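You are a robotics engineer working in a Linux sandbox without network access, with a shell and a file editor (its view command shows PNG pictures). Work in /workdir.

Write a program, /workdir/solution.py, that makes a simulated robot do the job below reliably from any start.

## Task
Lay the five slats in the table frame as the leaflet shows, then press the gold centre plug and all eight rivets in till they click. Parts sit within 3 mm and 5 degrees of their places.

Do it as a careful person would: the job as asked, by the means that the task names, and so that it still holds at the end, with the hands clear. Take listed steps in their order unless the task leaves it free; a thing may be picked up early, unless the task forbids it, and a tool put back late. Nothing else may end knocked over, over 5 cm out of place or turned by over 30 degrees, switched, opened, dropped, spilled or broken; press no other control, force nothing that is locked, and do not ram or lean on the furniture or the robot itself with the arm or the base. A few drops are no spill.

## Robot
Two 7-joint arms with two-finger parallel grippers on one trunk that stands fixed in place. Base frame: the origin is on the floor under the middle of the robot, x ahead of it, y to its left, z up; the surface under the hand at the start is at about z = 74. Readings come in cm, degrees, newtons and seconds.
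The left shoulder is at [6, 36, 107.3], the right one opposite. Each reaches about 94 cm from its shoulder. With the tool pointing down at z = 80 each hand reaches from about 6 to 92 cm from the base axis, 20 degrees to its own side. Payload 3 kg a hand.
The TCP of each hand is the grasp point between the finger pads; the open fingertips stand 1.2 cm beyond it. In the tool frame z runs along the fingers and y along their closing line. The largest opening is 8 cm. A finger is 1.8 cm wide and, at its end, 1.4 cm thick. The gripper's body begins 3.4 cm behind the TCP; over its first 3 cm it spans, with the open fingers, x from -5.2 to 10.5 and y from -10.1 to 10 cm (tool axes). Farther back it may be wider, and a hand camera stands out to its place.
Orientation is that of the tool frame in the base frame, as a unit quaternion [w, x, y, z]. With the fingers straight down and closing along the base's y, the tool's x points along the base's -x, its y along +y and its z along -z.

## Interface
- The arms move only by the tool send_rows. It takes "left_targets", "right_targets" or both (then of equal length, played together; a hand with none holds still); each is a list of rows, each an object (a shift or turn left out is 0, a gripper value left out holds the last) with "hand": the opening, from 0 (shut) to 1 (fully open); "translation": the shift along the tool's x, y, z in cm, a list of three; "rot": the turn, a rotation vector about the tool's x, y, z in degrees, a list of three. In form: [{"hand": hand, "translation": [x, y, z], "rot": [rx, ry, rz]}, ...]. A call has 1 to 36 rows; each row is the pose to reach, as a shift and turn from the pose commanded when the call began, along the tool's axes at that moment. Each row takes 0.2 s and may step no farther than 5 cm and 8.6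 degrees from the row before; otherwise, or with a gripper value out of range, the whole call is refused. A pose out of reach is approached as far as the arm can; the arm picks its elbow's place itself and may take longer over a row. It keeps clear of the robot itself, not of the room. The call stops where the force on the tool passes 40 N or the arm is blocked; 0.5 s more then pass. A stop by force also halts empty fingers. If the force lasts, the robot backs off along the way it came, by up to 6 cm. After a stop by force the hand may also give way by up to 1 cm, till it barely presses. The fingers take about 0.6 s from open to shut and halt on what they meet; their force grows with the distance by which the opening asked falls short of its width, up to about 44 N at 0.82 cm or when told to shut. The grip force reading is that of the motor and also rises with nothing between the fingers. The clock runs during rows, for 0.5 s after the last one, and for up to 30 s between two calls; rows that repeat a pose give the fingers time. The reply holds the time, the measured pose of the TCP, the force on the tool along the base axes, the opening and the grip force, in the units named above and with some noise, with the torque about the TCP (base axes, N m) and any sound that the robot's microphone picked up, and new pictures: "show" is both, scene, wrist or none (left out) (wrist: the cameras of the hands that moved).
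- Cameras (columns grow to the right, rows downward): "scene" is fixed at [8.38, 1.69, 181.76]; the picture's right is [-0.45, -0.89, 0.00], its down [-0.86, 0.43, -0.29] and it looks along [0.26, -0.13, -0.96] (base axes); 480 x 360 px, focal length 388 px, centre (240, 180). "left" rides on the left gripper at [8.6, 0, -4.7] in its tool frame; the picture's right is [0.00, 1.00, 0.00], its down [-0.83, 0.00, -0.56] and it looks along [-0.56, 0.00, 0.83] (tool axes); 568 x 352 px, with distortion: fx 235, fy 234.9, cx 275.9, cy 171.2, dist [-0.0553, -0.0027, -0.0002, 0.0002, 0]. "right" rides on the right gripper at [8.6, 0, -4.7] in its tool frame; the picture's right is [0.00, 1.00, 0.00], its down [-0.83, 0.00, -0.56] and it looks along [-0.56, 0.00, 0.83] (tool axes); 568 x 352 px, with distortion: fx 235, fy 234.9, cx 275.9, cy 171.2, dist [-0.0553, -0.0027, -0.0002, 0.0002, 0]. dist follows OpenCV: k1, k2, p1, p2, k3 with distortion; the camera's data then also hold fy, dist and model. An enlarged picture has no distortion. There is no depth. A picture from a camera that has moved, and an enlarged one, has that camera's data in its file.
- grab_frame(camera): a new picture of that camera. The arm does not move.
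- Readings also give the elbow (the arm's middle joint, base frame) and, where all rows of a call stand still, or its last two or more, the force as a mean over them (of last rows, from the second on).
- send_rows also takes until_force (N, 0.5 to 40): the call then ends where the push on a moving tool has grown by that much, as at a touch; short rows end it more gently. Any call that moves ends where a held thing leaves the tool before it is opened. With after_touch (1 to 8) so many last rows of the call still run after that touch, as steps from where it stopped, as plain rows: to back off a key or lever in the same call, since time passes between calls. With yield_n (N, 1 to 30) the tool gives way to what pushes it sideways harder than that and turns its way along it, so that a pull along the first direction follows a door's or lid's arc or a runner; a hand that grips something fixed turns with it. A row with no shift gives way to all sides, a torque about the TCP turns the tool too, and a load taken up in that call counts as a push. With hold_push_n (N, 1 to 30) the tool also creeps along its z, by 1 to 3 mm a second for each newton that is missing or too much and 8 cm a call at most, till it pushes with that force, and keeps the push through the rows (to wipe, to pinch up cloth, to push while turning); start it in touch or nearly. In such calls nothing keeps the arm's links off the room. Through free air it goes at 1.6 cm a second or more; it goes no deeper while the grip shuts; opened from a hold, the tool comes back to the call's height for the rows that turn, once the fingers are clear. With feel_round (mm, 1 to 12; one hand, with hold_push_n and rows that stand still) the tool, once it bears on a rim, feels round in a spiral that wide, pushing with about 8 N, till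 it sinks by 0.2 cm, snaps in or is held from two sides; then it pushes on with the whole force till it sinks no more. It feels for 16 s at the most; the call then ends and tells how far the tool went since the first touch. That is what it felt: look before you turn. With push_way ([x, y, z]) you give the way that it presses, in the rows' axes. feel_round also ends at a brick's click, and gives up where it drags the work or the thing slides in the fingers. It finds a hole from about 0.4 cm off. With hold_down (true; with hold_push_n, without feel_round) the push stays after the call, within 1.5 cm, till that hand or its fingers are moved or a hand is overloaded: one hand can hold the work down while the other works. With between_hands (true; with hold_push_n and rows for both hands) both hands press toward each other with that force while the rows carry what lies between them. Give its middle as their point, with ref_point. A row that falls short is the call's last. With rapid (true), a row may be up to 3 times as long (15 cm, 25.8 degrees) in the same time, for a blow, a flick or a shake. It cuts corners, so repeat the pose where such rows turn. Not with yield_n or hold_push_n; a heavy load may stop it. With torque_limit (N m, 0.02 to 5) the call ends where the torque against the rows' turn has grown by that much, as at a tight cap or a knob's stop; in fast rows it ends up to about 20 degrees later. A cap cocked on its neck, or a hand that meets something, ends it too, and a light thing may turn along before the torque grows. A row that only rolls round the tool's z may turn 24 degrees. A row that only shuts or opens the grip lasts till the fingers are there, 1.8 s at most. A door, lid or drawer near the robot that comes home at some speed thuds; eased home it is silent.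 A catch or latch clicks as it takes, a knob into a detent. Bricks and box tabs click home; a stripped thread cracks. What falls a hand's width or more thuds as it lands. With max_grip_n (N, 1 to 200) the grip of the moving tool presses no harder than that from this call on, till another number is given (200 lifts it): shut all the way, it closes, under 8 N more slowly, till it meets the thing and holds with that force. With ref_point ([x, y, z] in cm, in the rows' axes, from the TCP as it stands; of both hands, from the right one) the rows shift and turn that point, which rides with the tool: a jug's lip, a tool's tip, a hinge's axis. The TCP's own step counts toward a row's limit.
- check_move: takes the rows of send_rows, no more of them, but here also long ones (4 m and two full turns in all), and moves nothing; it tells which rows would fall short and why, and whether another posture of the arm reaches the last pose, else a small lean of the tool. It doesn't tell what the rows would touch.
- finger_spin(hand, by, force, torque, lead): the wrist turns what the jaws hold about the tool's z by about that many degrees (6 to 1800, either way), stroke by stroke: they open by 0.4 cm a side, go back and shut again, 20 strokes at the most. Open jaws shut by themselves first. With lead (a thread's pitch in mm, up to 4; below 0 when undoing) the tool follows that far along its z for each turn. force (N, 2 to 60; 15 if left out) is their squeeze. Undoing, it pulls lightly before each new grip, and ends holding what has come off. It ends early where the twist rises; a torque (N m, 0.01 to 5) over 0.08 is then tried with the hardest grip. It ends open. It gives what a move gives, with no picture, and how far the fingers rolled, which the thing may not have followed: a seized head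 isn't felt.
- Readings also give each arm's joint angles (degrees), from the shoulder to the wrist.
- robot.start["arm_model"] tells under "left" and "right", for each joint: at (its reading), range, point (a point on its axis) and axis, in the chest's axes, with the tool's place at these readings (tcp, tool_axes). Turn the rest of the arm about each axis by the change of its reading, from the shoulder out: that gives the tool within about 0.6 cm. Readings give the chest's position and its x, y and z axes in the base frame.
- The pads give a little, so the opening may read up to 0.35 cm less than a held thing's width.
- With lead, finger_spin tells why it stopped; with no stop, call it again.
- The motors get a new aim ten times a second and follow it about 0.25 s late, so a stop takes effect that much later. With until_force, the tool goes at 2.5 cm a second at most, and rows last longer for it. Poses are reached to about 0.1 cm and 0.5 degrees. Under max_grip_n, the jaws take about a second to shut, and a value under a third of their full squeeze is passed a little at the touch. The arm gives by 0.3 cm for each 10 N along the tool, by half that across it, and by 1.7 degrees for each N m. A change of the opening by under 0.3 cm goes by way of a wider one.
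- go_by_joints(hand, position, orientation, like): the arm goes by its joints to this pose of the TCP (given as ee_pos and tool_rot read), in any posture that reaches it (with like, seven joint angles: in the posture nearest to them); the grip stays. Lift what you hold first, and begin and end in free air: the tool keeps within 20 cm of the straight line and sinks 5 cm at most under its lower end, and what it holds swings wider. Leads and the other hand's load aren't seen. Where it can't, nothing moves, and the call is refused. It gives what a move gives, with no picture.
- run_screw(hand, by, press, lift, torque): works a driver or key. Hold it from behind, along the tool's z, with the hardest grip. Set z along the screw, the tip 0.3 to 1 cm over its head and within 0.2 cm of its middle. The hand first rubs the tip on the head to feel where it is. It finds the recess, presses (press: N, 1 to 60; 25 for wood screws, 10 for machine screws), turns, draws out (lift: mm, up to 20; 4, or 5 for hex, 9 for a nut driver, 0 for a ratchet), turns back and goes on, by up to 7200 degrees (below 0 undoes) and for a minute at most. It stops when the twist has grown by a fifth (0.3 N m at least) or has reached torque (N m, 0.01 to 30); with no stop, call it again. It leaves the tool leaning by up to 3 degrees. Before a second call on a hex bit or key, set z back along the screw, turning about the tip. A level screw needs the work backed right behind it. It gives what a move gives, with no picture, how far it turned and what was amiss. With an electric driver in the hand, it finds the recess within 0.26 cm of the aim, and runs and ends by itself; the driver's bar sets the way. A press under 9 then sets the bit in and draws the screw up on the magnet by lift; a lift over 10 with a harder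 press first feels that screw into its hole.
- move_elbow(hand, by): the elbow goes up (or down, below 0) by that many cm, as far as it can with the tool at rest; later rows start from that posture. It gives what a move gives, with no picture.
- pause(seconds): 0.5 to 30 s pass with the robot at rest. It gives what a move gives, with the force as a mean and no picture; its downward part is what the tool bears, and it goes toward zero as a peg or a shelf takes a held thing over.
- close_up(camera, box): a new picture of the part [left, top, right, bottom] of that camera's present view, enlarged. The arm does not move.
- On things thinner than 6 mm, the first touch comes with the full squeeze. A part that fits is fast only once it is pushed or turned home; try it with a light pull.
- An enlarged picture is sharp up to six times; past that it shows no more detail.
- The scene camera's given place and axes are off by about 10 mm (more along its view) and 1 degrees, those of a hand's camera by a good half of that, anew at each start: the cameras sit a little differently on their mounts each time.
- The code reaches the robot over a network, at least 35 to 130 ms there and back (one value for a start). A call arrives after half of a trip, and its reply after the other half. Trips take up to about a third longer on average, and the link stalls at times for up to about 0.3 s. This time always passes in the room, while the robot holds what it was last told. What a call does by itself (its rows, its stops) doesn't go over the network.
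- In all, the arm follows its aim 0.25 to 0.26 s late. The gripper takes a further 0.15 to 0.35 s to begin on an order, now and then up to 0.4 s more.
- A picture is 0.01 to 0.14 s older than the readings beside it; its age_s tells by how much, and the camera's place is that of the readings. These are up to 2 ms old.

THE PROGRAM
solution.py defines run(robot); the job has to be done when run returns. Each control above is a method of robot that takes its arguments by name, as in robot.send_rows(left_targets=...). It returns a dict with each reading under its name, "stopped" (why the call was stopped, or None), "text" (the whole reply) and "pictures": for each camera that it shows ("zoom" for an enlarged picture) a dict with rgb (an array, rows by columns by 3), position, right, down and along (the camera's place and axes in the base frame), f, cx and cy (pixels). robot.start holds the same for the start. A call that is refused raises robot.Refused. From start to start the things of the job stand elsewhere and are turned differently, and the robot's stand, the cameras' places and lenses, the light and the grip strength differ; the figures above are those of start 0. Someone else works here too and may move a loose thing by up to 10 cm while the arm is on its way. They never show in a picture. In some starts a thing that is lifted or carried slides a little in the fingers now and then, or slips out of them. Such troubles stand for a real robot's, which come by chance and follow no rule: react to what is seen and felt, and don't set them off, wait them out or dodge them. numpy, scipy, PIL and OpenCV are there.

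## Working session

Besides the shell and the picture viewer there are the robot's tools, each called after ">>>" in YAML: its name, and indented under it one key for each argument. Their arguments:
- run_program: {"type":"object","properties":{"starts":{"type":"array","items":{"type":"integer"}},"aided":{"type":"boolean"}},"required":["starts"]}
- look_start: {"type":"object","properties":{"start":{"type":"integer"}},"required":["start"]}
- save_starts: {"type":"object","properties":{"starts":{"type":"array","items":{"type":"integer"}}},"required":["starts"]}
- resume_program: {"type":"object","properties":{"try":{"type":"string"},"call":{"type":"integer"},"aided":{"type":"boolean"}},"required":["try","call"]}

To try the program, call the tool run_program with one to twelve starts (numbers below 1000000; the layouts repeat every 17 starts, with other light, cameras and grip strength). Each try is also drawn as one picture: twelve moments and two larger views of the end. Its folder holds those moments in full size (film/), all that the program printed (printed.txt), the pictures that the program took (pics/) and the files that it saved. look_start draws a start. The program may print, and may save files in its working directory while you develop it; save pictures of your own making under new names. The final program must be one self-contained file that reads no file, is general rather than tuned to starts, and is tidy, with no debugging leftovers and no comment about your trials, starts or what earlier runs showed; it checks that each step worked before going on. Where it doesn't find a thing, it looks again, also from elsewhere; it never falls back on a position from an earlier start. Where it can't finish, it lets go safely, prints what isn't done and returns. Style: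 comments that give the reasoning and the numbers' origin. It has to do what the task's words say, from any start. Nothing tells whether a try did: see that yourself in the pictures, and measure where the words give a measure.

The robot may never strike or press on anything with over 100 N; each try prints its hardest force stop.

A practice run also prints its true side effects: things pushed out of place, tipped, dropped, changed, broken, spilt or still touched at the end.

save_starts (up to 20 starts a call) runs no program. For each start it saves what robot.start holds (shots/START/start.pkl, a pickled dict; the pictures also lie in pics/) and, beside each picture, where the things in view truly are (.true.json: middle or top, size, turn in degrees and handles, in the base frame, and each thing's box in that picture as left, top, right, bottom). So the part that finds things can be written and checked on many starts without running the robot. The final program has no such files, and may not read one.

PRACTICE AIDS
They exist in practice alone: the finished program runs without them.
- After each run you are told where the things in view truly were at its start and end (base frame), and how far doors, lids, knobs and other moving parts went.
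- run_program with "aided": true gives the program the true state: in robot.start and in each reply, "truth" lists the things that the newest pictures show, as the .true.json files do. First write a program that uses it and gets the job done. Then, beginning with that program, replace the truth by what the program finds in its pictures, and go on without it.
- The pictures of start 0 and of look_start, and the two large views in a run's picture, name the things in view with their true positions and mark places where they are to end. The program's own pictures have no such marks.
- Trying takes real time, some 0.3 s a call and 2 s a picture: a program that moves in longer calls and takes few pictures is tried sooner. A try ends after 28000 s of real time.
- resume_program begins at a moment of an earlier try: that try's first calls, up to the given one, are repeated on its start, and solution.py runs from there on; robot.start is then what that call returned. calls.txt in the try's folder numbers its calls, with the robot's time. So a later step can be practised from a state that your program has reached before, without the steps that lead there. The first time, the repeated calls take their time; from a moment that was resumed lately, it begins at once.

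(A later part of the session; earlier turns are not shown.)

View /workdir/my/a.png

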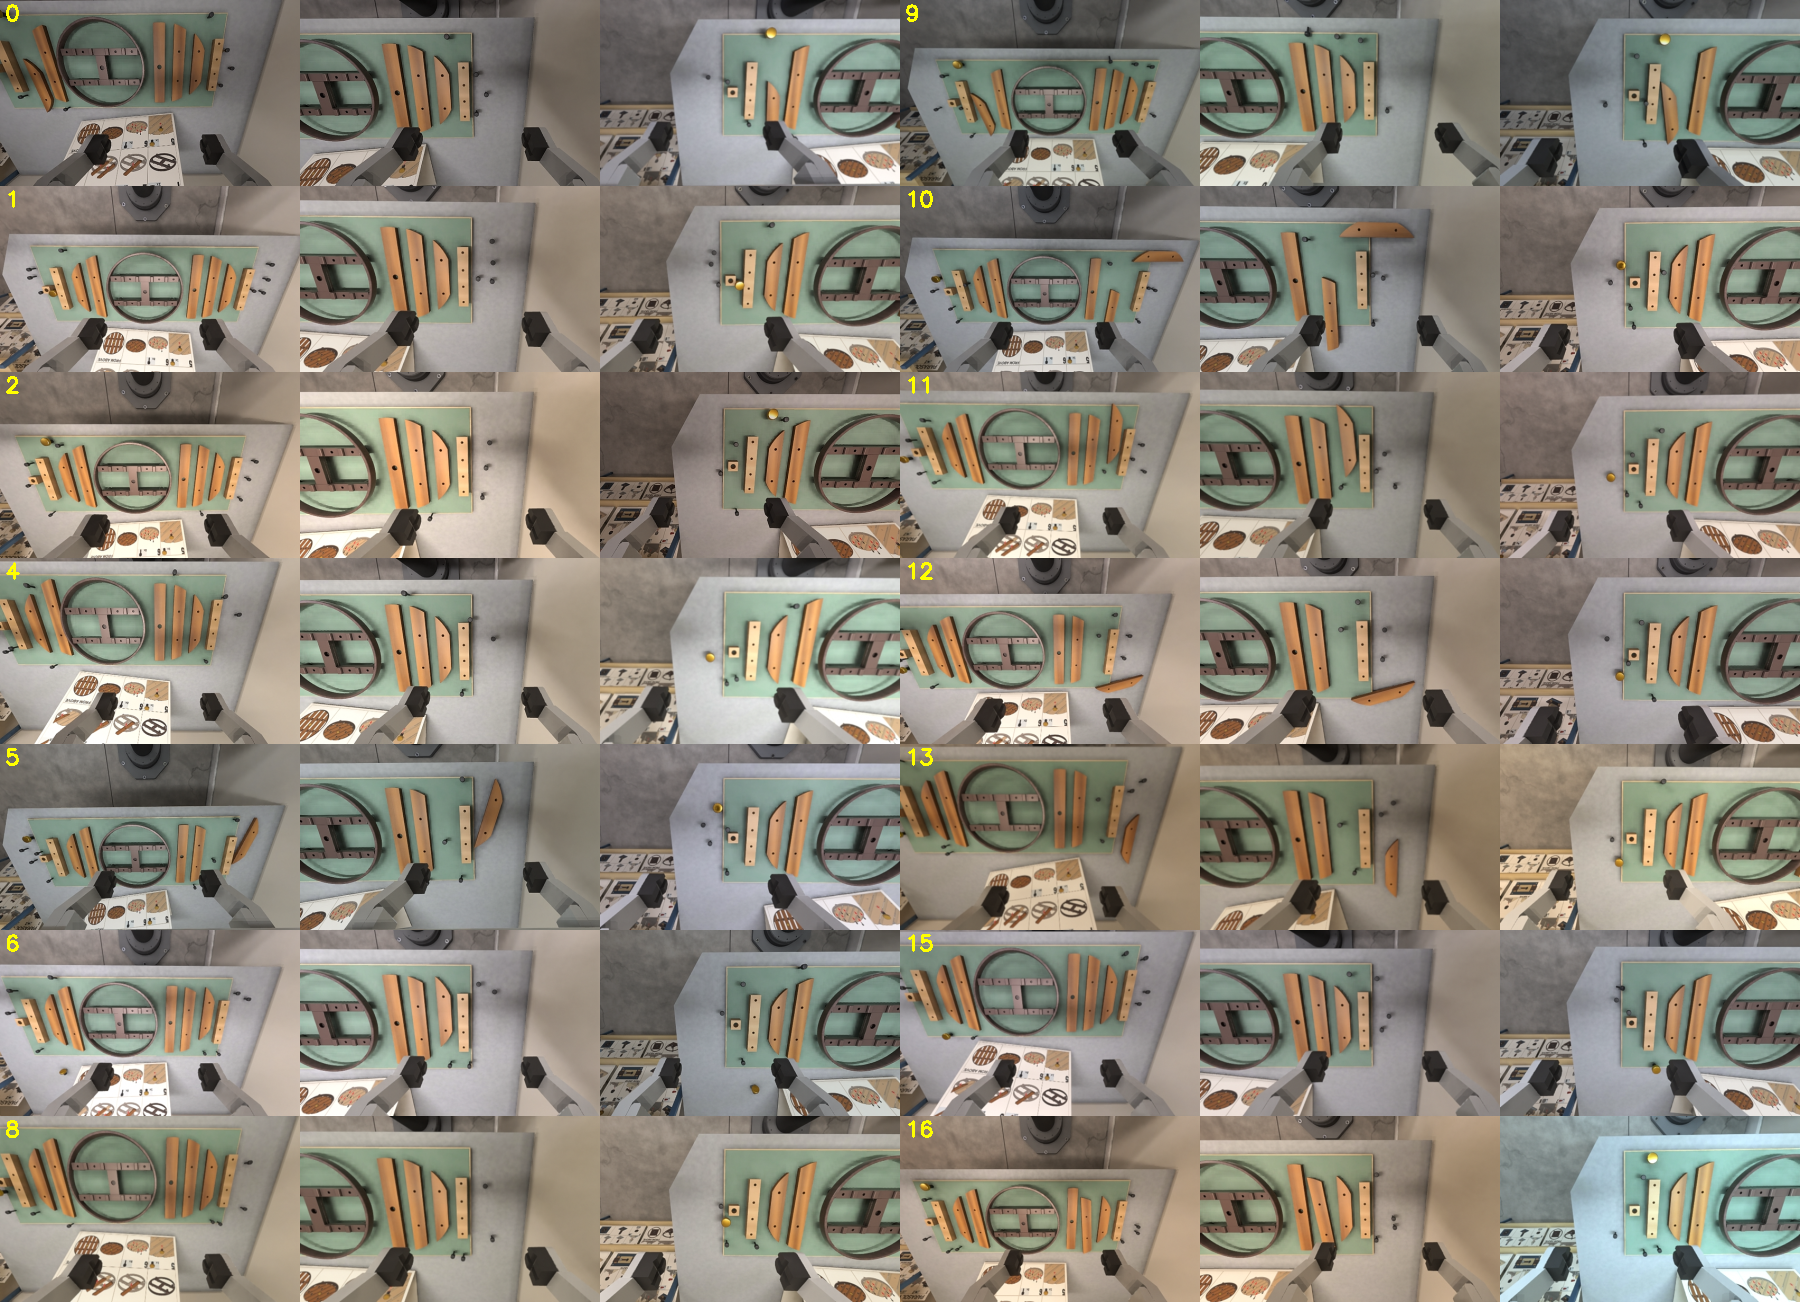

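```bash
cd /workdir && ls && ls src runs my && cat src/a_core.py
```

```text
geo1.py
geo2.py
geo3.py
lib0.py
mont.py
my
pics
runs
shots
solution.py
src
start0
my:
a.png
b.png
scenes0.png
scenes1.png
x003.npy

runs:
002_start15
003_start15
004_start15
005_start15
006_start1
006_start9
007_start0
007_start13
007_start5
007_start9
008_start1
008_start10
008_start11
008_start12
008_start15
008_start16
008_start2
008_start4
008_start6
008_start8

src:
a_core.py
dev_collect.py
"""Builds the side table top: five slats, the centre plug and eight rivets.

Both hand cameras are first calibrated on the frame's holes. Every part is then
found by fitting its known shape to pictures from two places, is measured again
in the fingers before it is set down, and is checked where it ends.
Lengths are in cm, angles in degrees, forces in N; poses are in the base frame.
"""
import math

import cv2
import numpy as np
from scipy import ndimage
from scipy.optimize import least_squares
from scipy.spatial import cKDTree
from scipy.spatial.transform import Rotation

# ---------------------------------------------------------------- geometry

EX, EY, UP = np.eye(3)
DOWN = np.diag([-1.0, 1.0, -1.0])  # fingers down, camera on the robot's side


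def unit(v):
    v = np.asarray(v, float)
    return v / np.maximum(np.linalg.norm(v, axis=-1, keepdims=True), 1e-9)


def turn(vector):
    """Rotation matrix of a rotation vector in degrees."""
    return cv2.Rodrigues(np.radians(np.asarray(vector, float)))[0]


def turn_vector(matrix):
    return Rotation.from_matrix(matrix).as_rotvec(degrees=True)


def angle_between(a, b):
    return math.degrees(math.acos(np.clip(unit(a) @ unit(b), -1, 1)))


def swing(a, b):
    """Rotation vector of the shortest turn that takes direction a to b."""
    return unit(np.cross(a, b)) * angle_between(a, b)


def wrap(angle):
    return (angle + 180) % 360 - 180


def heading(v):
    return math.degrees(math.atan2(v[1], v[0]))


class Pose:
    """A place p and axes R; a * b is the pose b given in a's axes."""

    def __init__(self, p=(0, 0, 0), R=np.eye(3)):
        self.p, self.R = np.array(p, float), np.array(R, float)

    def __mul__(self, other):
        return Pose(self.p + self.R @ other.p, self.R @ other.R)

    def inverse(self):
        return Pose(-self.R.T @ self.p, self.R.T)

    def to_base(self, points):
        return np.asarray(points, float) @ self.R.T + self.p

    def to_local(self, points):
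        return (np.asarray(points, float) - self.p) @ self.R

    def shifted(self, by):
        return Pose(self.p + by, self.R)

    def raised(self, by):
        return self.shifted(by * UP)

    def backed(self, by):
        """A tool pose drawn back along its fingers."""
        return self.shifted(-by * self.R[:, 2])

    def nudged(self, step):
        """Shifted by step[:3] and turned by step[3:6], both in its own axes."""
        return self * Pose(step[:3], turn(step[3:6]))


def tool_axes(yaw, tilt=0.0):
    """Fingers down, turned by yaw; a positive tilt lowers the camera's side."""
    return turn(yaw * UP) @ turn(tilt * EY) @ DOWN


class Trouble(Exception):
    """A step did not work; the caller looks again and retries."""


# ---------------------------------------------------------------- the arms

FINGER_TIP = 1.2  # the fingertips stand this far beyond the TCP
FULL_OPENING = 8.0

# Link lengths from robot.start["arm_model"]: shoulder to elbow, elbow to wrist,
# the wrist's offset from the tool's axis, and from there down to the TCP.
UPPER_ARM, FOREARM, WRIST_OFFSET, HAND_LENGTH = 32.66, 39.28, 8.8, 20.7
FOREARM_KINK = 12.1  # between the line from elbow to wrist and the forearm's roll axis
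# Shoulder to wrist. Folded closer (elbow joint past 169) the arm throws its
# elbow sideways, where the wall is; the upper limit is an all but straight arm.
WRIST_RANGE = (24.2, 70.9)
LAST_JOINT_MIDDLE, LAST_JOINT_SWING = -45.0, 154.0  # -209 to 119, less 10 each way


class Robot:
    """The robot's controls, its newest readings and the sounds it has heard."""

    def __init__(self, controls):
        self.controls = controls
        self.readings = controls.start
        self.sounds = []
        self.left, self.right = Arm(self, "left"), Arm(self, "right")
        self.arms = (self.left, self.right)

    def call(self, name, **arguments):
        self.readings = getattr(self.controls, name)(**arguments)
        for line in self.readings["text"].splitlines():
            if line.startswith("heard:"):
                self.sounds += line[6:].replace(",", " ").split()
        return self.readings["stopped"]


class Arm:
    def __init__(self, robot, side):
        self.robot, self.side = robot, side
        self.sign = 1 if side == "left" else -1
        start = robot.readings
        chest = Pose(start["chest position"], np.array(start["chest axes"]).T)
        self.shoulder = chest.to_base(start["arm_model"][side]["point"][0])
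        picture = start["pictures"][side]
        axes = np.column_stack([picture[k] for k in ("right", "down", "along")])
        axes = Rotation.from_matrix(axes).as_matrix()
        self.mount = self.pose.inverse() * Pose(picture["position"], axes)
        self.lens = {k: float(picture[k]) for k in ("f", "cx", "cy")}
        self.distortion = float(picture.get("dist", [0.0])[0])
        self.picture_size = np.array(picture["rgb"].shape[1::-1], float)

    def reading(self, name):
        return np.array(self.robot.readings[f"{self.side}_{name}"], float)

    @property
    def pose(self):
        w, x, y, z = self.reading("tool_rot")
        return Pose(self.reading("ee_pos"), Rotation.from_quat([x, y, z, w]).as_matrix())

    @property
    def gap(self):
        return float(self.reading("finger_gap"))

    def yaw_and_lean(self, pose):
        """Splits the tool's axes into a yaw and a lean away from the vertical.

        The yaw is counted within the last joint's range, so that going
        straight from one yaw to another never runs into that joint's stop.
        """
        lean = swing(-UP, pose.R[:, 2])
        yaw = heading(-(turn(-lean) @ pose.R)[:, 0])
        middle = heading(pose.p - self.shoulder) + self.sign * LAST_JOINT_MIDDLE
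        return middle + wrap(yaw - middle), lean

    def reaches(self, pose):
        """Whether the pose is in easy reach with the elbow upright."""
        along = pose.R[:, 2]
        hand = pose.p - HAND_LENGTH * along - self.shoulder
        forearm = unit(hand * [1, 1, 0])
        for _ in range(5):  # the wrist's offset lies in the plane of forearm and tool
            offset = unit(forearm - (forearm @ along) * along)
            wrist = hand - WRIST_OFFSET * offset
            span = np.linalg.norm(wrist)
            cosine = (span**2 + FOREARM**2 - UPPER_ARM**2) / (2 * span * FOREARM)
            slope = math.asin(wrist[2] / span) - math.acos(np.clip(cosine, -1, 1))
            slope -= math.radians(FOREARM_KINK)
            forearm = math.cos(slope) * unit(wrist * [1, 1, 0]) + math.sin(slope) * UP
        last_joint = self.sign * heading([-pose.R[:, 0] @ offset, -pose.R[:, 1] @ offset])
        return (WRIST_RANGE[0] < span < WRIST_RANGE[1]
                and angle_between(forearm, along) > 12  # a straight wrist flips over
                and abs(wrap(last_joint - LAST_JOINT_MIDDLE)) < LAST_JOINT_SWING)

    def line(self, start, end, step=3.5, turn_step=7.5):
        """Poses from start to end, one a row, easing in and out on long ways."""
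        (yaw0, lean0), (yaw1, lean1) = self.yaw_and_lean(start), self.yaw_and_lean(end)
        sweep = math.hypot(yaw1 - yaw0, np.linalg.norm(lean1 - lean0))
        count = max(1, math.ceil(max(np.linalg.norm(end.p - start.p) / step, sweep / turn_step)))
        shares = np.ones(count) if count < 3 else np.r_[0.5, np.ones(count - 1), 0.5]
        return [Pose(start.p + s * (end.p - start.p),
                     turn(lean0 + s * (lean1 - lean0)) @ tool_axes(yaw0 + s * (yaw1 - yaw0)))
                for s in np.cumsum(shares) / shares.sum()]

    def play(self, poses, opening=None, **options):
        """Runs through the poses, one a row; returns why it stopped early, or None.

        Rows count from the commanded pose but are worked out from the measured
        one, so each call also takes out the error that the last one left.
        """
        while poses:
            back, rows = self.pose.inverse(), []
            for pose in poses[:36]:
                step = back * pose
                rotation = turn_vector(step.R)
                if np.linalg.norm(rotation) > 160:  # rotation vectors wrap round at 180
                    break
                rows.append({"translation": step.p.tolist(), "rot": rotation.tolist()})
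                if opening is not None:
                    rows[-1]["hand"] = float(np.clip(opening / FULL_OPENING, 0, 1))
            stopped = self.robot.call("send_rows", **{f"{self.side}_targets": rows}, **options)
            if stopped:
                return stopped
            poses = poses[len(rows):]
            if poses:
                poses = self.line(self.pose, poses[0]) + poses[1:]
        return None

    def move(self, *stations, step=3.5, rest=1, **options):
        """Moves in straight lines through the stations, then rests some rows."""
        poses, last = [], self.pose
        for station in stations:
            poses += self.line(last, station, step)
            last = station
        return self.play(poses + [last] * rest, **options)

    def settle_at(self, pose, within=0.04):
        """Corrects what is left of the way to a pose in free air."""
        for _ in range(3):
            if (np.linalg.norm(self.pose.p - pose.p) < within
                    and np.linalg.norm(turn_vector(pose.R.T @ self.pose.R)) < 0.3):
                break
            stopped = self.move(pose)
            if stopped:
                raise Trouble(stopped)

    def fingers(self, opening, rows=3, **options):
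        return self.play([self.pose] * rows, opening, **options)

    def aimed_at(self, target, axes, distance):
        """The tool's pose with these axes that has the target on the camera's axis."""
        return Pose(target - axes @ (self.mount.p + distance * self.mount.R[:, 2]), axes)

    def picture(self, points):
        """A picture enlarged to the part of the view that holds these points."""
        seen = (self.pose * self.mount).to_local(points)
        seen = seen[:, :2] / np.maximum(seen[:, 2:], 1.0)
        seen *= 1 + self.distortion * np.minimum((seen**2).sum(1, keepdims=True), 2.0)
        pixels = seen * self.lens["f"] + [self.lens["cx"], self.lens["cy"]]
        size = self.picture_size
        low, high = np.clip(pixels.min(0), 0, size), np.clip(pixels.max(0), 0, size)
        half = size / 2 * max(((high - low) / size).max(), 1 / 6)  # sharp up to six times
        middle = np.clip((low + high) / 2, half, size - half)
        box = np.clip(np.r_[middle - half, middle + half], 0, np.r_[size, size])
        reply = self.robot.controls.close_up(camera=self.side, box=box.tolist())
        return View(self, reply["pictures"]["zoom"])
```

```bash
cd /workdir && cat src/dev_collect.py && cat geo1.py && cat lib0.py
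```

```text
import pickle,sys
sys.stdout=open('log.txt','w',buffering=1)
np.set_printoptions(precision=2,suppress=True,linewidth=200)
class View:
    def __init__(s,arm,pic): s.d=dict(pic=pic,side=arm.side,p=arm.pose.p,R=arm.pose.R,mp=arm.mount.p,mR=arm.mount.R,gap=arm.gap)
def box(c,h): return np.array(c)+np.array([[a,b,d] for a in(-1,1) for b in(-1,1) for d in(-1,1)])*h
def run(controls):
    robot=Robot(controls); out=[]; T={}
    def note(r):
        for t in r.get('truth') or []: T[(t['name'],round(t['centre'][0]),round(t['centre'][1]))]=t
    note(controls.start)
    cu=controls.close_up
    last={}
    def close_up(**k):
        r=cu(**k); last['t']=r.get('truth'); note(r); return r
    controls.close_up=close_up
    def shot(arm,tag,pts):
        v=arm.picture(pts); v.d['tag']=tag; v.d['truth']=last['t']; out.append(v.d)
        print(tag,arm.side,'el',arm.reading('elbow'),arm.reading('joint angles'))
    def go(arm,pose,**k):
        s=arm.move(pose,rest=2,**k)
        if s: print('STOP',s)
        e=np.linalg.norm(arm.pose.p-pose.p)
        if e>0.2: print('err',e)
    F=np.array([t for t in T.values() if 'frame' in t['name']][0]['centre']); F[2]=78.5
    def park(a): go(a,Pose([50,a.sign*36,104],DOWN))
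    park(robot.right)
    L=robot.left
    go(L,Pose([50,12,112],tool_axes(0,15))); shot(L,'over',box([55,0,76],[40,50,0]))
    for arm in robot.arms:
        n=0
        for yaw,tilts,d in [(0,(20,10,0),24),(55,(5,-5),22),(0,(-20,-10),21),(-55,(5,-5),22)]:
            for t in tilts:
                pose=arm.aimed_at(F,tool_axes(yaw,t),d)
                if arm.reaches(pose):
                    go(arm,pose); shot(arm,'cal',box(F,[6.5,12.5,0])); break
            else: print('no cal view',yaw)
        s=arm.sign
        for dx,dy in [(-2,27),(-2,44),(10,36)]:
            for t in (20,25,15,10,0,-10):
                pose=arm.aimed_at(F+[dx,s*dy,-3.5],tool_axes(0,t),38)
                if arm.reaches(pose):
                    go(arm,pose); shot(arm,'survey',box(F+[4,s*38,-3],[27,25,0])); break
            else: print('no survey view')
        things=[t for t in T.values() if ('rivet' in t['name'] or 'plug' in t['name'] or 'slat' in t['name']) and (t['centre'][1]-F[1])*s>0]
        for t in things:
            c=np.array(t['centre']); slat='slat' in t['name']
            az=heading(c-arm.shoulder)
            for k,yaws in enumerate([(s*45,s*30,-s*45,s*20),(0,az,-s*15)]):
                ok=False
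                for tilt in (0,10,20,30):
                    for yaw in yaws:
                        ax=turn(az*UP)@turn(tilt*EY)@turn((yaw-az)*UP)@DOWN
                        pose=arm.aimed_at(c,ax,26 if slat else 17)
                        if arm.reaches(pose) and pose.p[1]-F[1]<49.5: ok=True;break
                    if ok:break
                if not ok: print('no view',t['name'],c); continue
                go(arm,pose); shot(arm,'%s %.1f %.1f'%(t['name'],c[0],c[1]),box(c,[15,6,0] if slat else [4,4,1.5]))
        park(arm)
    pickle.dump(dict(views=out,truth=list(T.values()),start={k:v for k,v in controls.start.items() if k!='pictures'}),open('data.pkl','wb'))
import pickle, numpy as np, cv2
from scipy.optimize import least_squares
from scipy.spatial.transform import Rotation as Rot
from scipy import ndimage as ndi
np.set_printoptions(precision=3,suppress=True,linewidth=160)
D='runs/003_start15/'
pics=[pickle.load(open(D+f'fr{i}.pkl','rb')) for i in range(9)]
for p in pics:
    R=p['R']; print(R.T@(p['position']-p['tcp']), R.T@p['along'], R.T@p['right'], p['f'],p['cx'],p['cy'], p['tcp'])
def proj(pic,P,x):
    A=np.c_[pic['right'],pic['down'],pic['along']]
    pos=pic['position']+A@x[:3]; A=A@Rot.from_rotvec(x[3:6]).as_matrix()
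    d=(P-pos)@A; f=pic['f']*(1+x[6])
    return np.c_[pic['cx']+f*d[:,0]/d[:,2], pic['cy']+f*d[:,1]/d[:,2]]
t=np.linspace(0,2*np.pi,24,endpoint=False); C=np.c_[np.cos(t),np.sin(t),0*t]
def model(g):
    x0,y0,z0,a,b1,b2,r,rc=g
    H=[(0,0,rc)]+[(sx*a,sy*b,r) for sx in(-1,1) for sy in(-1,1) for b in(b1,b2)]
    P=np.vstack([np.array([x0+h[0],y0+h[1],z0])+C*h[2] for h in H]); N=np.vstack([C]*9)
    return P,N
x=np.r_[np.zeros(7),46,-3,77.7,5.2,5.5,11,0.37,0.78]
# coarse: centre hole darkness
obs=[]
for it,rng in enumerate([0,5,3,2,2]):
    obs=[]
    P,N=model(x[7:])
    for k,p in enumerate(pics):
        g=cv2.GaussianBlur(p['rgb'].astype(np.float32).mean(2),(0,0),0.7)
        u=proj(p,P,x); n=proj(p,P+N*0.01,x)
        if it==0:
            if k==0: continue
            for h in range(9):
                c=u[h*24:h*24+24].mean(0); rad=np.linalg.norm(u[h*24:h*24+24]-c,axis=1).mean()
                if not(20<c[0]<548 and 20<c[1]<262): continue
                dog=cv2.GaussianBlur(np.log(g+10),(0,0),rad*0.6)-cv2.GaussianBlur(np.log(g+10),(0,0),rad*1.1)
                i,j=int(c[1]),int(c[0]); w=dog[i-14:i+15,j-14:j+15]; a,b=np.unravel_index(w.argmin(),w.shape)
                off=np.array([j-14+b,i-14+a])-c
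                for m in range(24):
                    nn=n[h*24+m]-u[h*24+m]; nn/=np.linalg.norm(nn); obs.append((k,h*24+m,u[h*24+m]+off,nn))
            continue
        T=np.cross(N,[0,0,1.]); tt=proj(p,P+T*0.01,x)-u; nn=np.c_[tt[:,1],-tt[:,0]]; nn/=np.linalg.norm(nn,axis=1)[:,None]
        nn*=np.sign((nn*(n-u)).sum(1))[:,None]
        s=np.arange(-rng,rng+.01,.25)
        Q=u[:,None]+nn[:,None]*s[None,:,None]
        v=ndi.map_coordinates(g,[Q[...,1],Q[...,0]],order=3); d=np.gradient(v,axis=1)
        for m in range(len(P)):
            if not(10<u[m,0]<558 and 10<u[m,1]<268): continue
            j=d[m].argmax()
            if j in(0,len(s)-1) or d[m,j]<1.0: continue
            sub=0.5*(d[m,j-1]-d[m,j+1])/(d[m,j-1]-2*d[m,j]+d[m,j+1])
            obs.append((k,m,u[m]+nn[m]*(s[j]+sub*.25),nn[m]))
    K=np.array([o[0] for o in obs]);M=np.array([o[1] for o in obs]);U=np.array([o[2] for o in obs]);NN=np.array([o[3] for o in obs])
    def res(x):
        P,N=model(x[7:]); uu=np.array([proj(p,P,x) for p in pics]); return np.r_[((uu[K,M]-U)*NN).sum(1), x[6]*FP]
    FP=1
    sol=least_squares(res,x,loss='soft_l1',f_scale=0.3); x=sol.x
    print(it,len(obs),np.median(abs(sol.fun)),x[:3],np.degrees(x[3:6]),x[6:])
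J=sol.jac; print(np.sqrt(np.diag(np.linalg.inv(J.T@J)))*0.3)
P,N=model(x[7:]); uu=np.array([proj(p,P,x) for p in pics]); r=sol.fun[:-1]
for k in range(9):
    m=K==k; print(k,m.sum(),np.linalg.lstsq(NN[m],r[m],rcond=None)[0], np.median(abs(r[m])))
np.save('my/x003.npy',x)
A=np.vstack([np.c_[p['R'],np.eye(3)] for p in pics]); b=np.concatenate([p['position']-p['tcp'] for p in pics])
s=np.linalg.lstsq(A,b,rcond=None)[0]; print('cam, offset',s); print((A@s-b).reshape(-1,3))
# variant: position from the TCP reading
C0=np.mean([p['R'].T@np.c_[p['right'],p['down'],p['along']] for p in pics],0)
for p in pics:
    Rt=np.c_[p['right'],p['down'],p['along']]@C0.T
    p['position']=p['tcp']+Rt@s[:3]
sol=least_squares(res,x,loss='soft_l1',f_scale=0.3); x=sol.x
print(np.median(abs(sol.fun)),x[:3],np.degrees(x[3:6]),x[6:])
r=sol.fun[:-1]
for k in range(9):
    m=K==k; print(k,m.sum(),np.linalg.lstsq(NN[m],r[m],rcond=None)[0], np.median(abs(r[m])))
import numpy as np, math, pickle
from scipy.spatial.transform import Rotation as Rot
from PIL import Image
np.set_printoptions(precision=2,suppress=True,linewidth=200)
def q2R(q): return Rot.from_quat([q[1],q[2],q[3],q[0]]).as_matrix()
DOWN=np.diag([-1.,1,-1])
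def Rz(a): return Rot.from_euler('z',a,degrees=True).as_matrix()
def Ry(a): return Rot.from_euler('y',a,degrees=True).as_matrix()
def Rx(a): return Rot.from_euler('x',a,degrees=True).as_matrix()
class Arm:
    def __init__(s,robot,side):
        s.r=robot;s.side=side;s.last=robot.start
    def meas(s): return np.array(s.last[s.side+'_ee_pos'],float),q2R(s.last[s.side+'_tool_rot'])
    @property
    def p(s): return s.meas()[0]
    @property
    def R(s): return s.meas()[1]
    def log(s,tag=''):
        r=s.last;g=lambda k:r[s.side+'_'+k]
        extra=[l[:230] for l in r['text'].split('\n') if not l.startswith(('left','right','chest','t:'))]
        if tag or extra: print(f"{r['t']:6.1f} {s.side[0]} {tag:6s}",g('ee_pos'),'F',g('wrist_force'),'gap',g('finger_gap'),g('grip_force'),extra or '')
    def rows(s,rows,tag='',**kw):
        s.last=s.r.send_rows(**{s.side+'_targets':rows},**kw); s.log(tag); return s.last
    def go(s,p=None,R=None,hand=None,step=4.0,astep=8,hold=0,tag='',**kw):
        p0,R0=s.meas()
        d=np.zeros(3) if p is None else R0.T@(np.array(p,float)-p0); rv=np.zeros(3) if R is None else Rot.from_matrix(R0.T@R).as_rotvec(degrees=True)
        n=max(1,int(math.ceil(max(np.linalg.norm(d)/step,np.linalg.norm(rv)/astep))))
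        assert n+hold<=36
        rows=[{'translation':list(d*min(1,(i+1)/n)),'rot':list(rv*min(1,(i+1)/n))} for i in range(n+hold)]
        if hand is not None:
            for r in rows:r['hand']=hand
        return s.rows(rows,tag,**kw)
    def by(s,d,**kw): return s.go(s.p+np.array(d,float),None,**kw)
    def fine(s,p,R,**kw):
        s.go(p,R,hold=1,**kw); s.go(p,R,hold=1)
def save(pic,name):
    Image.fromarray(pic['rgb']).save(name+'.png'); pickle.dump(pic,open(name+'.pkl','wb'))
CAMP=np.array([8.6,0,-4.7]); CAMA=np.array([-0.5616,0,0.8274])
def look_pose(target,dist,R):
    return np.array(target,float)-R@(CAMP+CAMA*dist)
def zoom(arm,name,k=2.0,c=(275.9,171.2),cam=None):
    w,h=284/k,176/k
    r=arm.r.close_up(camera=cam or arm.side,box=[max(0,c[0]-w),max(0,c[1]-h),min(568,c[0]+w),min(352,c[1]+h)]); z=r['pictures']['zoom']
    z['tcp'],z['R']=arm.meas(); z['truth']=r.get('truth'); save(z,name); return z
def tr(z,key):
    for t in z['truth'] or []:
        if key in t['name']: print('    T',t['name'],t['centre'],t['yaw'],t['tilt'])

def near(z,p,d=3):
    for t in z['truth'] or []:
        if np.linalg.norm(np.array(t['centre'][:2])-p[:2])<d and 'board' not in t['name']: print('    T',t['name'],t['centre'],t['yaw'],t['tilt'])
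```

```bash
cd /workdir && cat > dv.py <<'EOF'
import pickle,glob,sys,numpy as np,cv2
np.set_printoptions(precision=2,suppress=True,linewidth=200)
def load(s):
    f=sorted(glob.glob(f'runs/00[78]_start{s}/data.pkl'))[-1]
    return pickle.load(open(f,'rb'))
STARTS=[0,1,2,4,5,6,8,9,10,11,12,13,15,16]
def sheet(ims,cols,name,scale=1.0):
    h=max(i.shape[0] for i in ims); w=max(i.shape[1] for i in ims)
    rows=(len(ims)+cols-1)//cols
    S=np.zeros((rows*h,cols*w,3),np.uint8)
    for k,i in enumerate(ims):
        if i.ndim==2: i=np.dstack([i]*3)
        S[k//cols*h:k//cols*h+i.shape[0],k%cols*w:k%cols*w+i.shape[1]]=np.clip(i,0,255)
    if scale!=1: S=cv2.resize(S,None,fx=scale,fy=scale,interpolation=cv2.INTER_AREA)
    cv2.imwrite('my/'+name,S[...,::-1])
EOF
python3 -c "
from dv import *
d=load(15)
for v in d['views']: print(v['tag'],v['side'],v['p'],v['pic']['f'])
for t in d['truth']: print(t)
print(d['views'][0]['pic'].keys())
sheet([v['pic']['rgb'] for v in d['views'][:12]],3,'a.png')
"
```

```text
over left [ 49.98  12.04 112.02] 207.9
cal left [46.49 -2.95 94.29] 505.8
cal left [44.53 -4.99 92.2 ] 272.8
cal left [38.7  -2.89 89.35] 352.0
cal left [44.63 -0.93 92.2 ] 273.3
survey left [ 41.31  24.18 104.49] 221.1
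survey left [ 41.16  41.12 104.36] 231.2
survey left [ 53.17  32.96 104.47] 259.7
long teak slat 46.0 17.2 left [41.8  13.08 92.41] 308.6
long teak slat 46.0 17.2 left [39.94 17.27 92.59] 312.1
middling teak slat 46.0 24.2 left [41.68 20.11 92.48] 313.8
middling teak slat 46.0 24.2 left [40.09 24.32 92.49] 309.5
short teak slat 46.0 31.2 left [41.71 27.01 92.57] 313.9
short teak slat 46.0 31.2 left [40.02 31.35 92.59] 311.2
black push rivet 48.6 43.0 left [47.86 42.48 84.76] 522.8
black push rivet 48.6 43.0 left [47.67 43.03 84.83] 709.9
black push rivet 32.2 34.0 left [34.76 33.2  85.43] 500.7
black push rivet 32.2 34.0 left [34.52 33.76 85.69] 691.5
black push rivet 33.3 41.5 left [35.66 41.62 84.59] 498.0
black push rivet 33.3 41.5 left [35.66 42.27 84.52] 679.0
black push rivet 44.2 45.1 left [43.45 44.51 84.75] 524.0
black push rivet 44.2 45.1 left [43.25 45.16 84.77] 711.5
cal right [46.63 -2.97 94.47] 507.0
cal right [44.45 -5.02 92.3 ] 273.3
cal right [38.65 -3.05 89.33] 351.6
cal right [44.43 -0.87 92.3 ] 274.1
survey right [ 41.24 -30.04 104.39] 229.0
survey right [ 41.13 -47.04 104.43] 229.7
survey right [ 53.12 -38.86 104.45] 260.7
middling teak slat 46.0 -23.2 right [ 41.8  -18.83  92.77] 316.4
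middling teak slat 46.0 -23.2 right [ 39.94 -23.2   92.67] 311.5
short teak slat 46.0 -30.2 right [ 41.69 -25.97  92.61] 313.6
short teak slat 46.0 -30.2 right [ 40.01 -30.24  92.63] 309.0
black push rivet 39.4 -47.4 right [ 38.65 -46.67  84.88] 526.2
black push rivet 39.4 -47.4 right [ 38.39 -47.37  84.94] 713.9
black push rivet 42.8 -43.9 right [ 42.13 -43.27  85.95] 522.3
black push rivet 42.8 -43.9 right [ 41.88 -43.82  85.95] 706.8
black push rivet 36.0 -46.4 right [ 36.84 -46.32  84.61] 506.6
black push rivet 36.0 -46.4 right [ 36.59 -46.91  84.6 ] 675.5
black push rivet 62.4 -23.8 right [ 61.67 -23.15  85.87] 521.5
black push rivet 62.4 -23.8 right [ 61.47 -23.77  85.96] 709.9
gold centre plug 61.7 -34.7 right [ 61.02 -33.95  85.96] 524.0
gold centre plug 61.7 -34.7 right [ 60.72 -34.67  86.05] 710.7
{'name': 'long teak slat', 'centre': [46.0, 17.2, 75.8], 'size': [4.0, 28.2, 1.4], 'yaw': -90.0, 'tilt': 0, 'foot_top_z': [75.1, 76.5]}
{'name': 'middling teak slat', 'centre': [46.0, 24.2, 75.8], 'size': [4.0, 27.3, 1.4], 'yaw': 90.0, 'tilt': 0, 'foot_top_z': [75.1, 76.5]}
{'name': 'middling teak slat', 'centre': [46.0, -23.2, 75.8], 'size': [4.0, 27.3, 1.4], 'yaw': -90.0, 'tilt': 0, 'foot_top_z': [75.1, 76.5]}
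{'name': 'short teak slat', 'centre': [46.0, 31.2, 75.8], 'size': [4.0, 21.7, 1.4], 'yaw': 90.0, 'tilt': 0, 'foot_top_z': [75.1, 76.5]}
{'name': 'short teak slat', 'centre': [46.0, -30.2, 75.8], 'size': [4.0, 21.7, 1.4], 'yaw': -90.0, 'tilt': 0, 'foot_top_z': [75.1, 76.5]}
{'name': 'black push rivet', 'centre': [48.6, 43.0, 75.5], 'size': [1.4, 1.4, 3.0], 'yaw': -159.0, 'tilt': 0, 'foot_top_z': [74.0, 77.0]}
{'name': 'black push rivet', 'centre': [32.2, 34.0, 76.6], 'size': [1.4, 1.4, 3.0], 'yaw': -83.0, 'tilt': 0, 'foot_top_z': [75.1, 78.1]}
{'name': 'black push rivet', 'centre': [33.3, 41.5, 75.5], 'size': [1.4, 1.4, 3.0], 'yaw': 142.0, 'tilt': 0, 'foot_top_z': [74.0, 77.0]}
{'name': 'black push rivet', 'centre': [44.2, 45.1, 75.5], 'size': [1.4, 1.4, 3.0], 'yaw': -27.0, 'tilt': 0, 'foot_top_z': [74.0, 77.0]}
{'name': 'black push rivet', 'centre': [39.4, -47.4, 75.5], 'size': [1.4, 1.4, 3.0], 'yaw': 93.0, 'tilt': 0, 'foot_top_z': [74.0, 77.0]}
{'name': 'black push rivet', 'centre': [42.8, -43.9, 76.6], 'size': [1.4, 1.4, 3.0], 'yaw': 67.0, 'tilt': 0, 'foot_top_z': [75.1, 78.1]}
{'name': 'black push rivet', 'centre': [36.0, -46.4, 75.2], 'size': [1.4, 1.4, 3.0], 'yaw': 7.0, 'tilt': 47, 'foot_top_z': [73.5, 76.9]}
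{'name': 'black push rivet', 'centre': [62.4, -23.8, 76.6], 'size': [1.4, 1.4, 3.0], 'yaw': -73.0, 'tilt': 0, 'foot_top_z': [75.1, 78.1]}
{'name': 'gold centre plug', 'centre': [61.7, -34.7, 76.6], 'size': [2.8, 2.8, 3.0], 'yaw': 86.0, 'tilt': 0, 'foot_top_z': [75.1, 78.1]}
{'name': 'side table frame', 'centre': [46.0, -3.0, 77.1], 'size': [30.0, 30.0, 4.0], 'yaw': -90.0, 'tilt': 0, 'foot_top_z': [75.1, 79.1]}
{'name': 'table job board', 'centre': [46.0, -3.0, 75.7], 'size': [86.0, 34.0, 3.4], 'yaw': -90.0, 'tilt': 0, 'foot_top_z': [74.0, 77.4]}
{'name': 'table leaflet', 'centre': [77.2, -4.5, 87.3], 'size': [42.0, 19.3, 26.5], 'yaw': -97.0, 'tilt': 0, 'foot_top_z': [74.0, 100.5]}
dict_keys(['position', 'right', 'down', 'along', 'f', 'cx', 'cy', 'age_s', 'rgb'])
```

View /workdir/my/a.png

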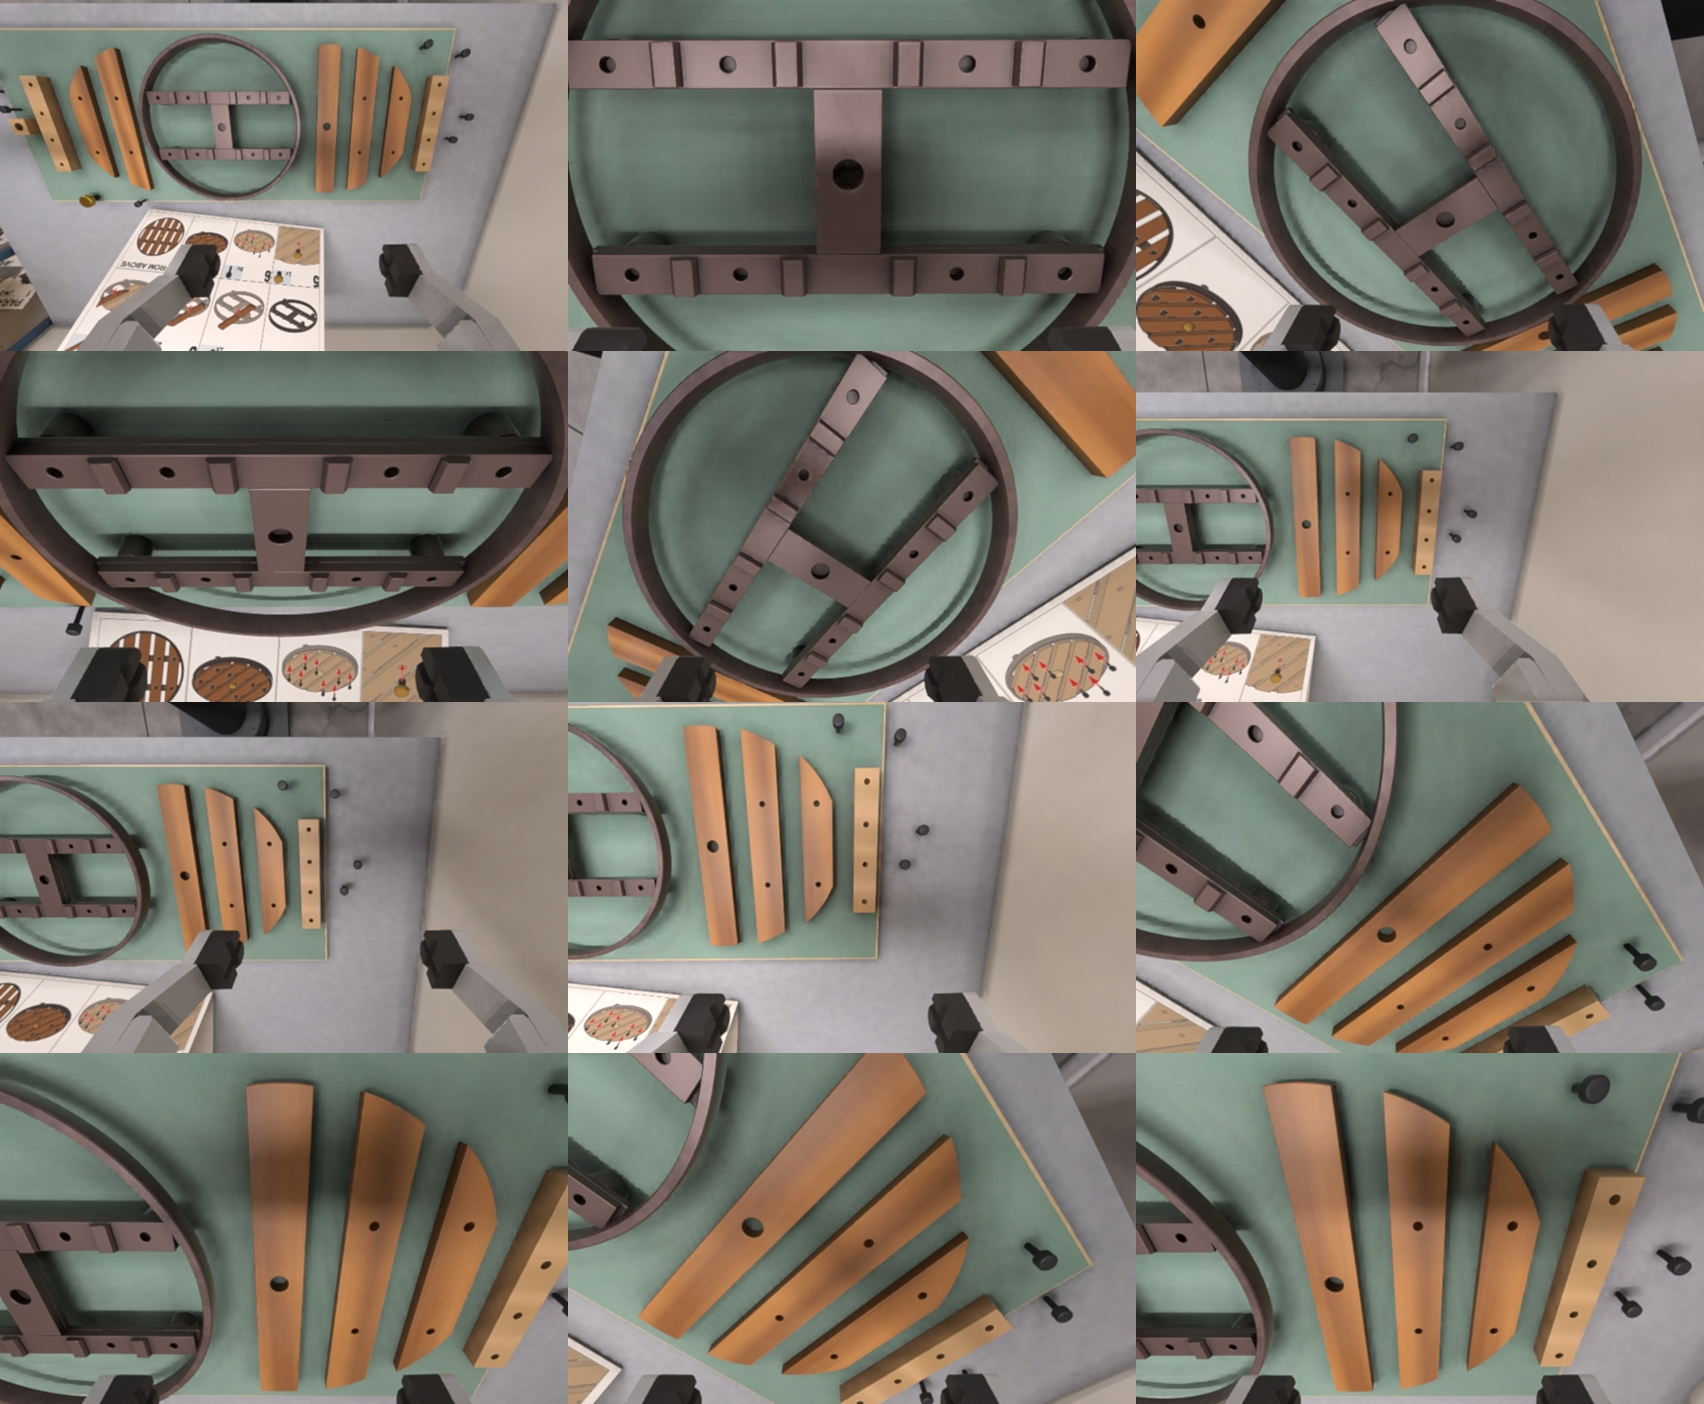

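View /workdir/start0/pics/000_scene.png

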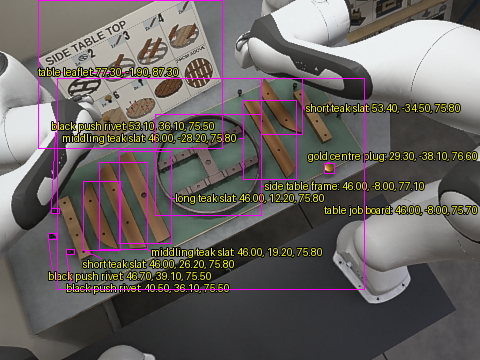

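```bash
cd /workdir && ls runs/004_start15 runs/005_start15 && python3 -c "
from dv import *
ims=[]
for s in [0,1,6,9,15,4]:
    d=load(s)
    vs=[v for v in d['views'] if 'rivet' in v['tag'] or 'plug' in v['tag']]
    for v in vs[::2]:
        im=v['pic']['rgb']; ims.append(im[65:285,184:384])
sheet(ims,9,'a.png')
"
```

```text
runs/004_start15:
calls.txt
done5.pkl
done5.png
done6.pkl
done6.png
done7.pkl
done7.png
film
film.png
hold0.pkl
hold0.png
hold1.pkl
hold1.png
hold2.pkl
hold2.png
hold3.pkl
hold3.png
hold4.pkl
hold4.png
hold5.pkl
hold5.png
hold6.pkl
hold6.png
hold7.pkl
hold7.png
in5.pkl
in5.png
in6.pkl
in6.png
in7.pkl
in7.png
laid0.pkl
laid0.png
laid1.pkl
laid1.png
laid2.pkl
laid2.png
laid3.pkl
laid3.png
laid4.pkl
laid4.png
over5.pkl
over5.png
over6.pkl
over6.png
over7.pkl
over7.png
pics
pre5.pkl
pre5.png
pre6.pkl
pre6.png
pre7.pkl
pre7.png
printed.txt
solution.py

runs/005_start15:
calls.txt
film
film.png
p0.pkl
p0.png
p1.pkl
p1.png
p2.pkl
p2.png
pics
printed.txt
q0.pkl
q0.png
q1.pkl
q1.png
q2.pkl
q2.png
solution.py
```

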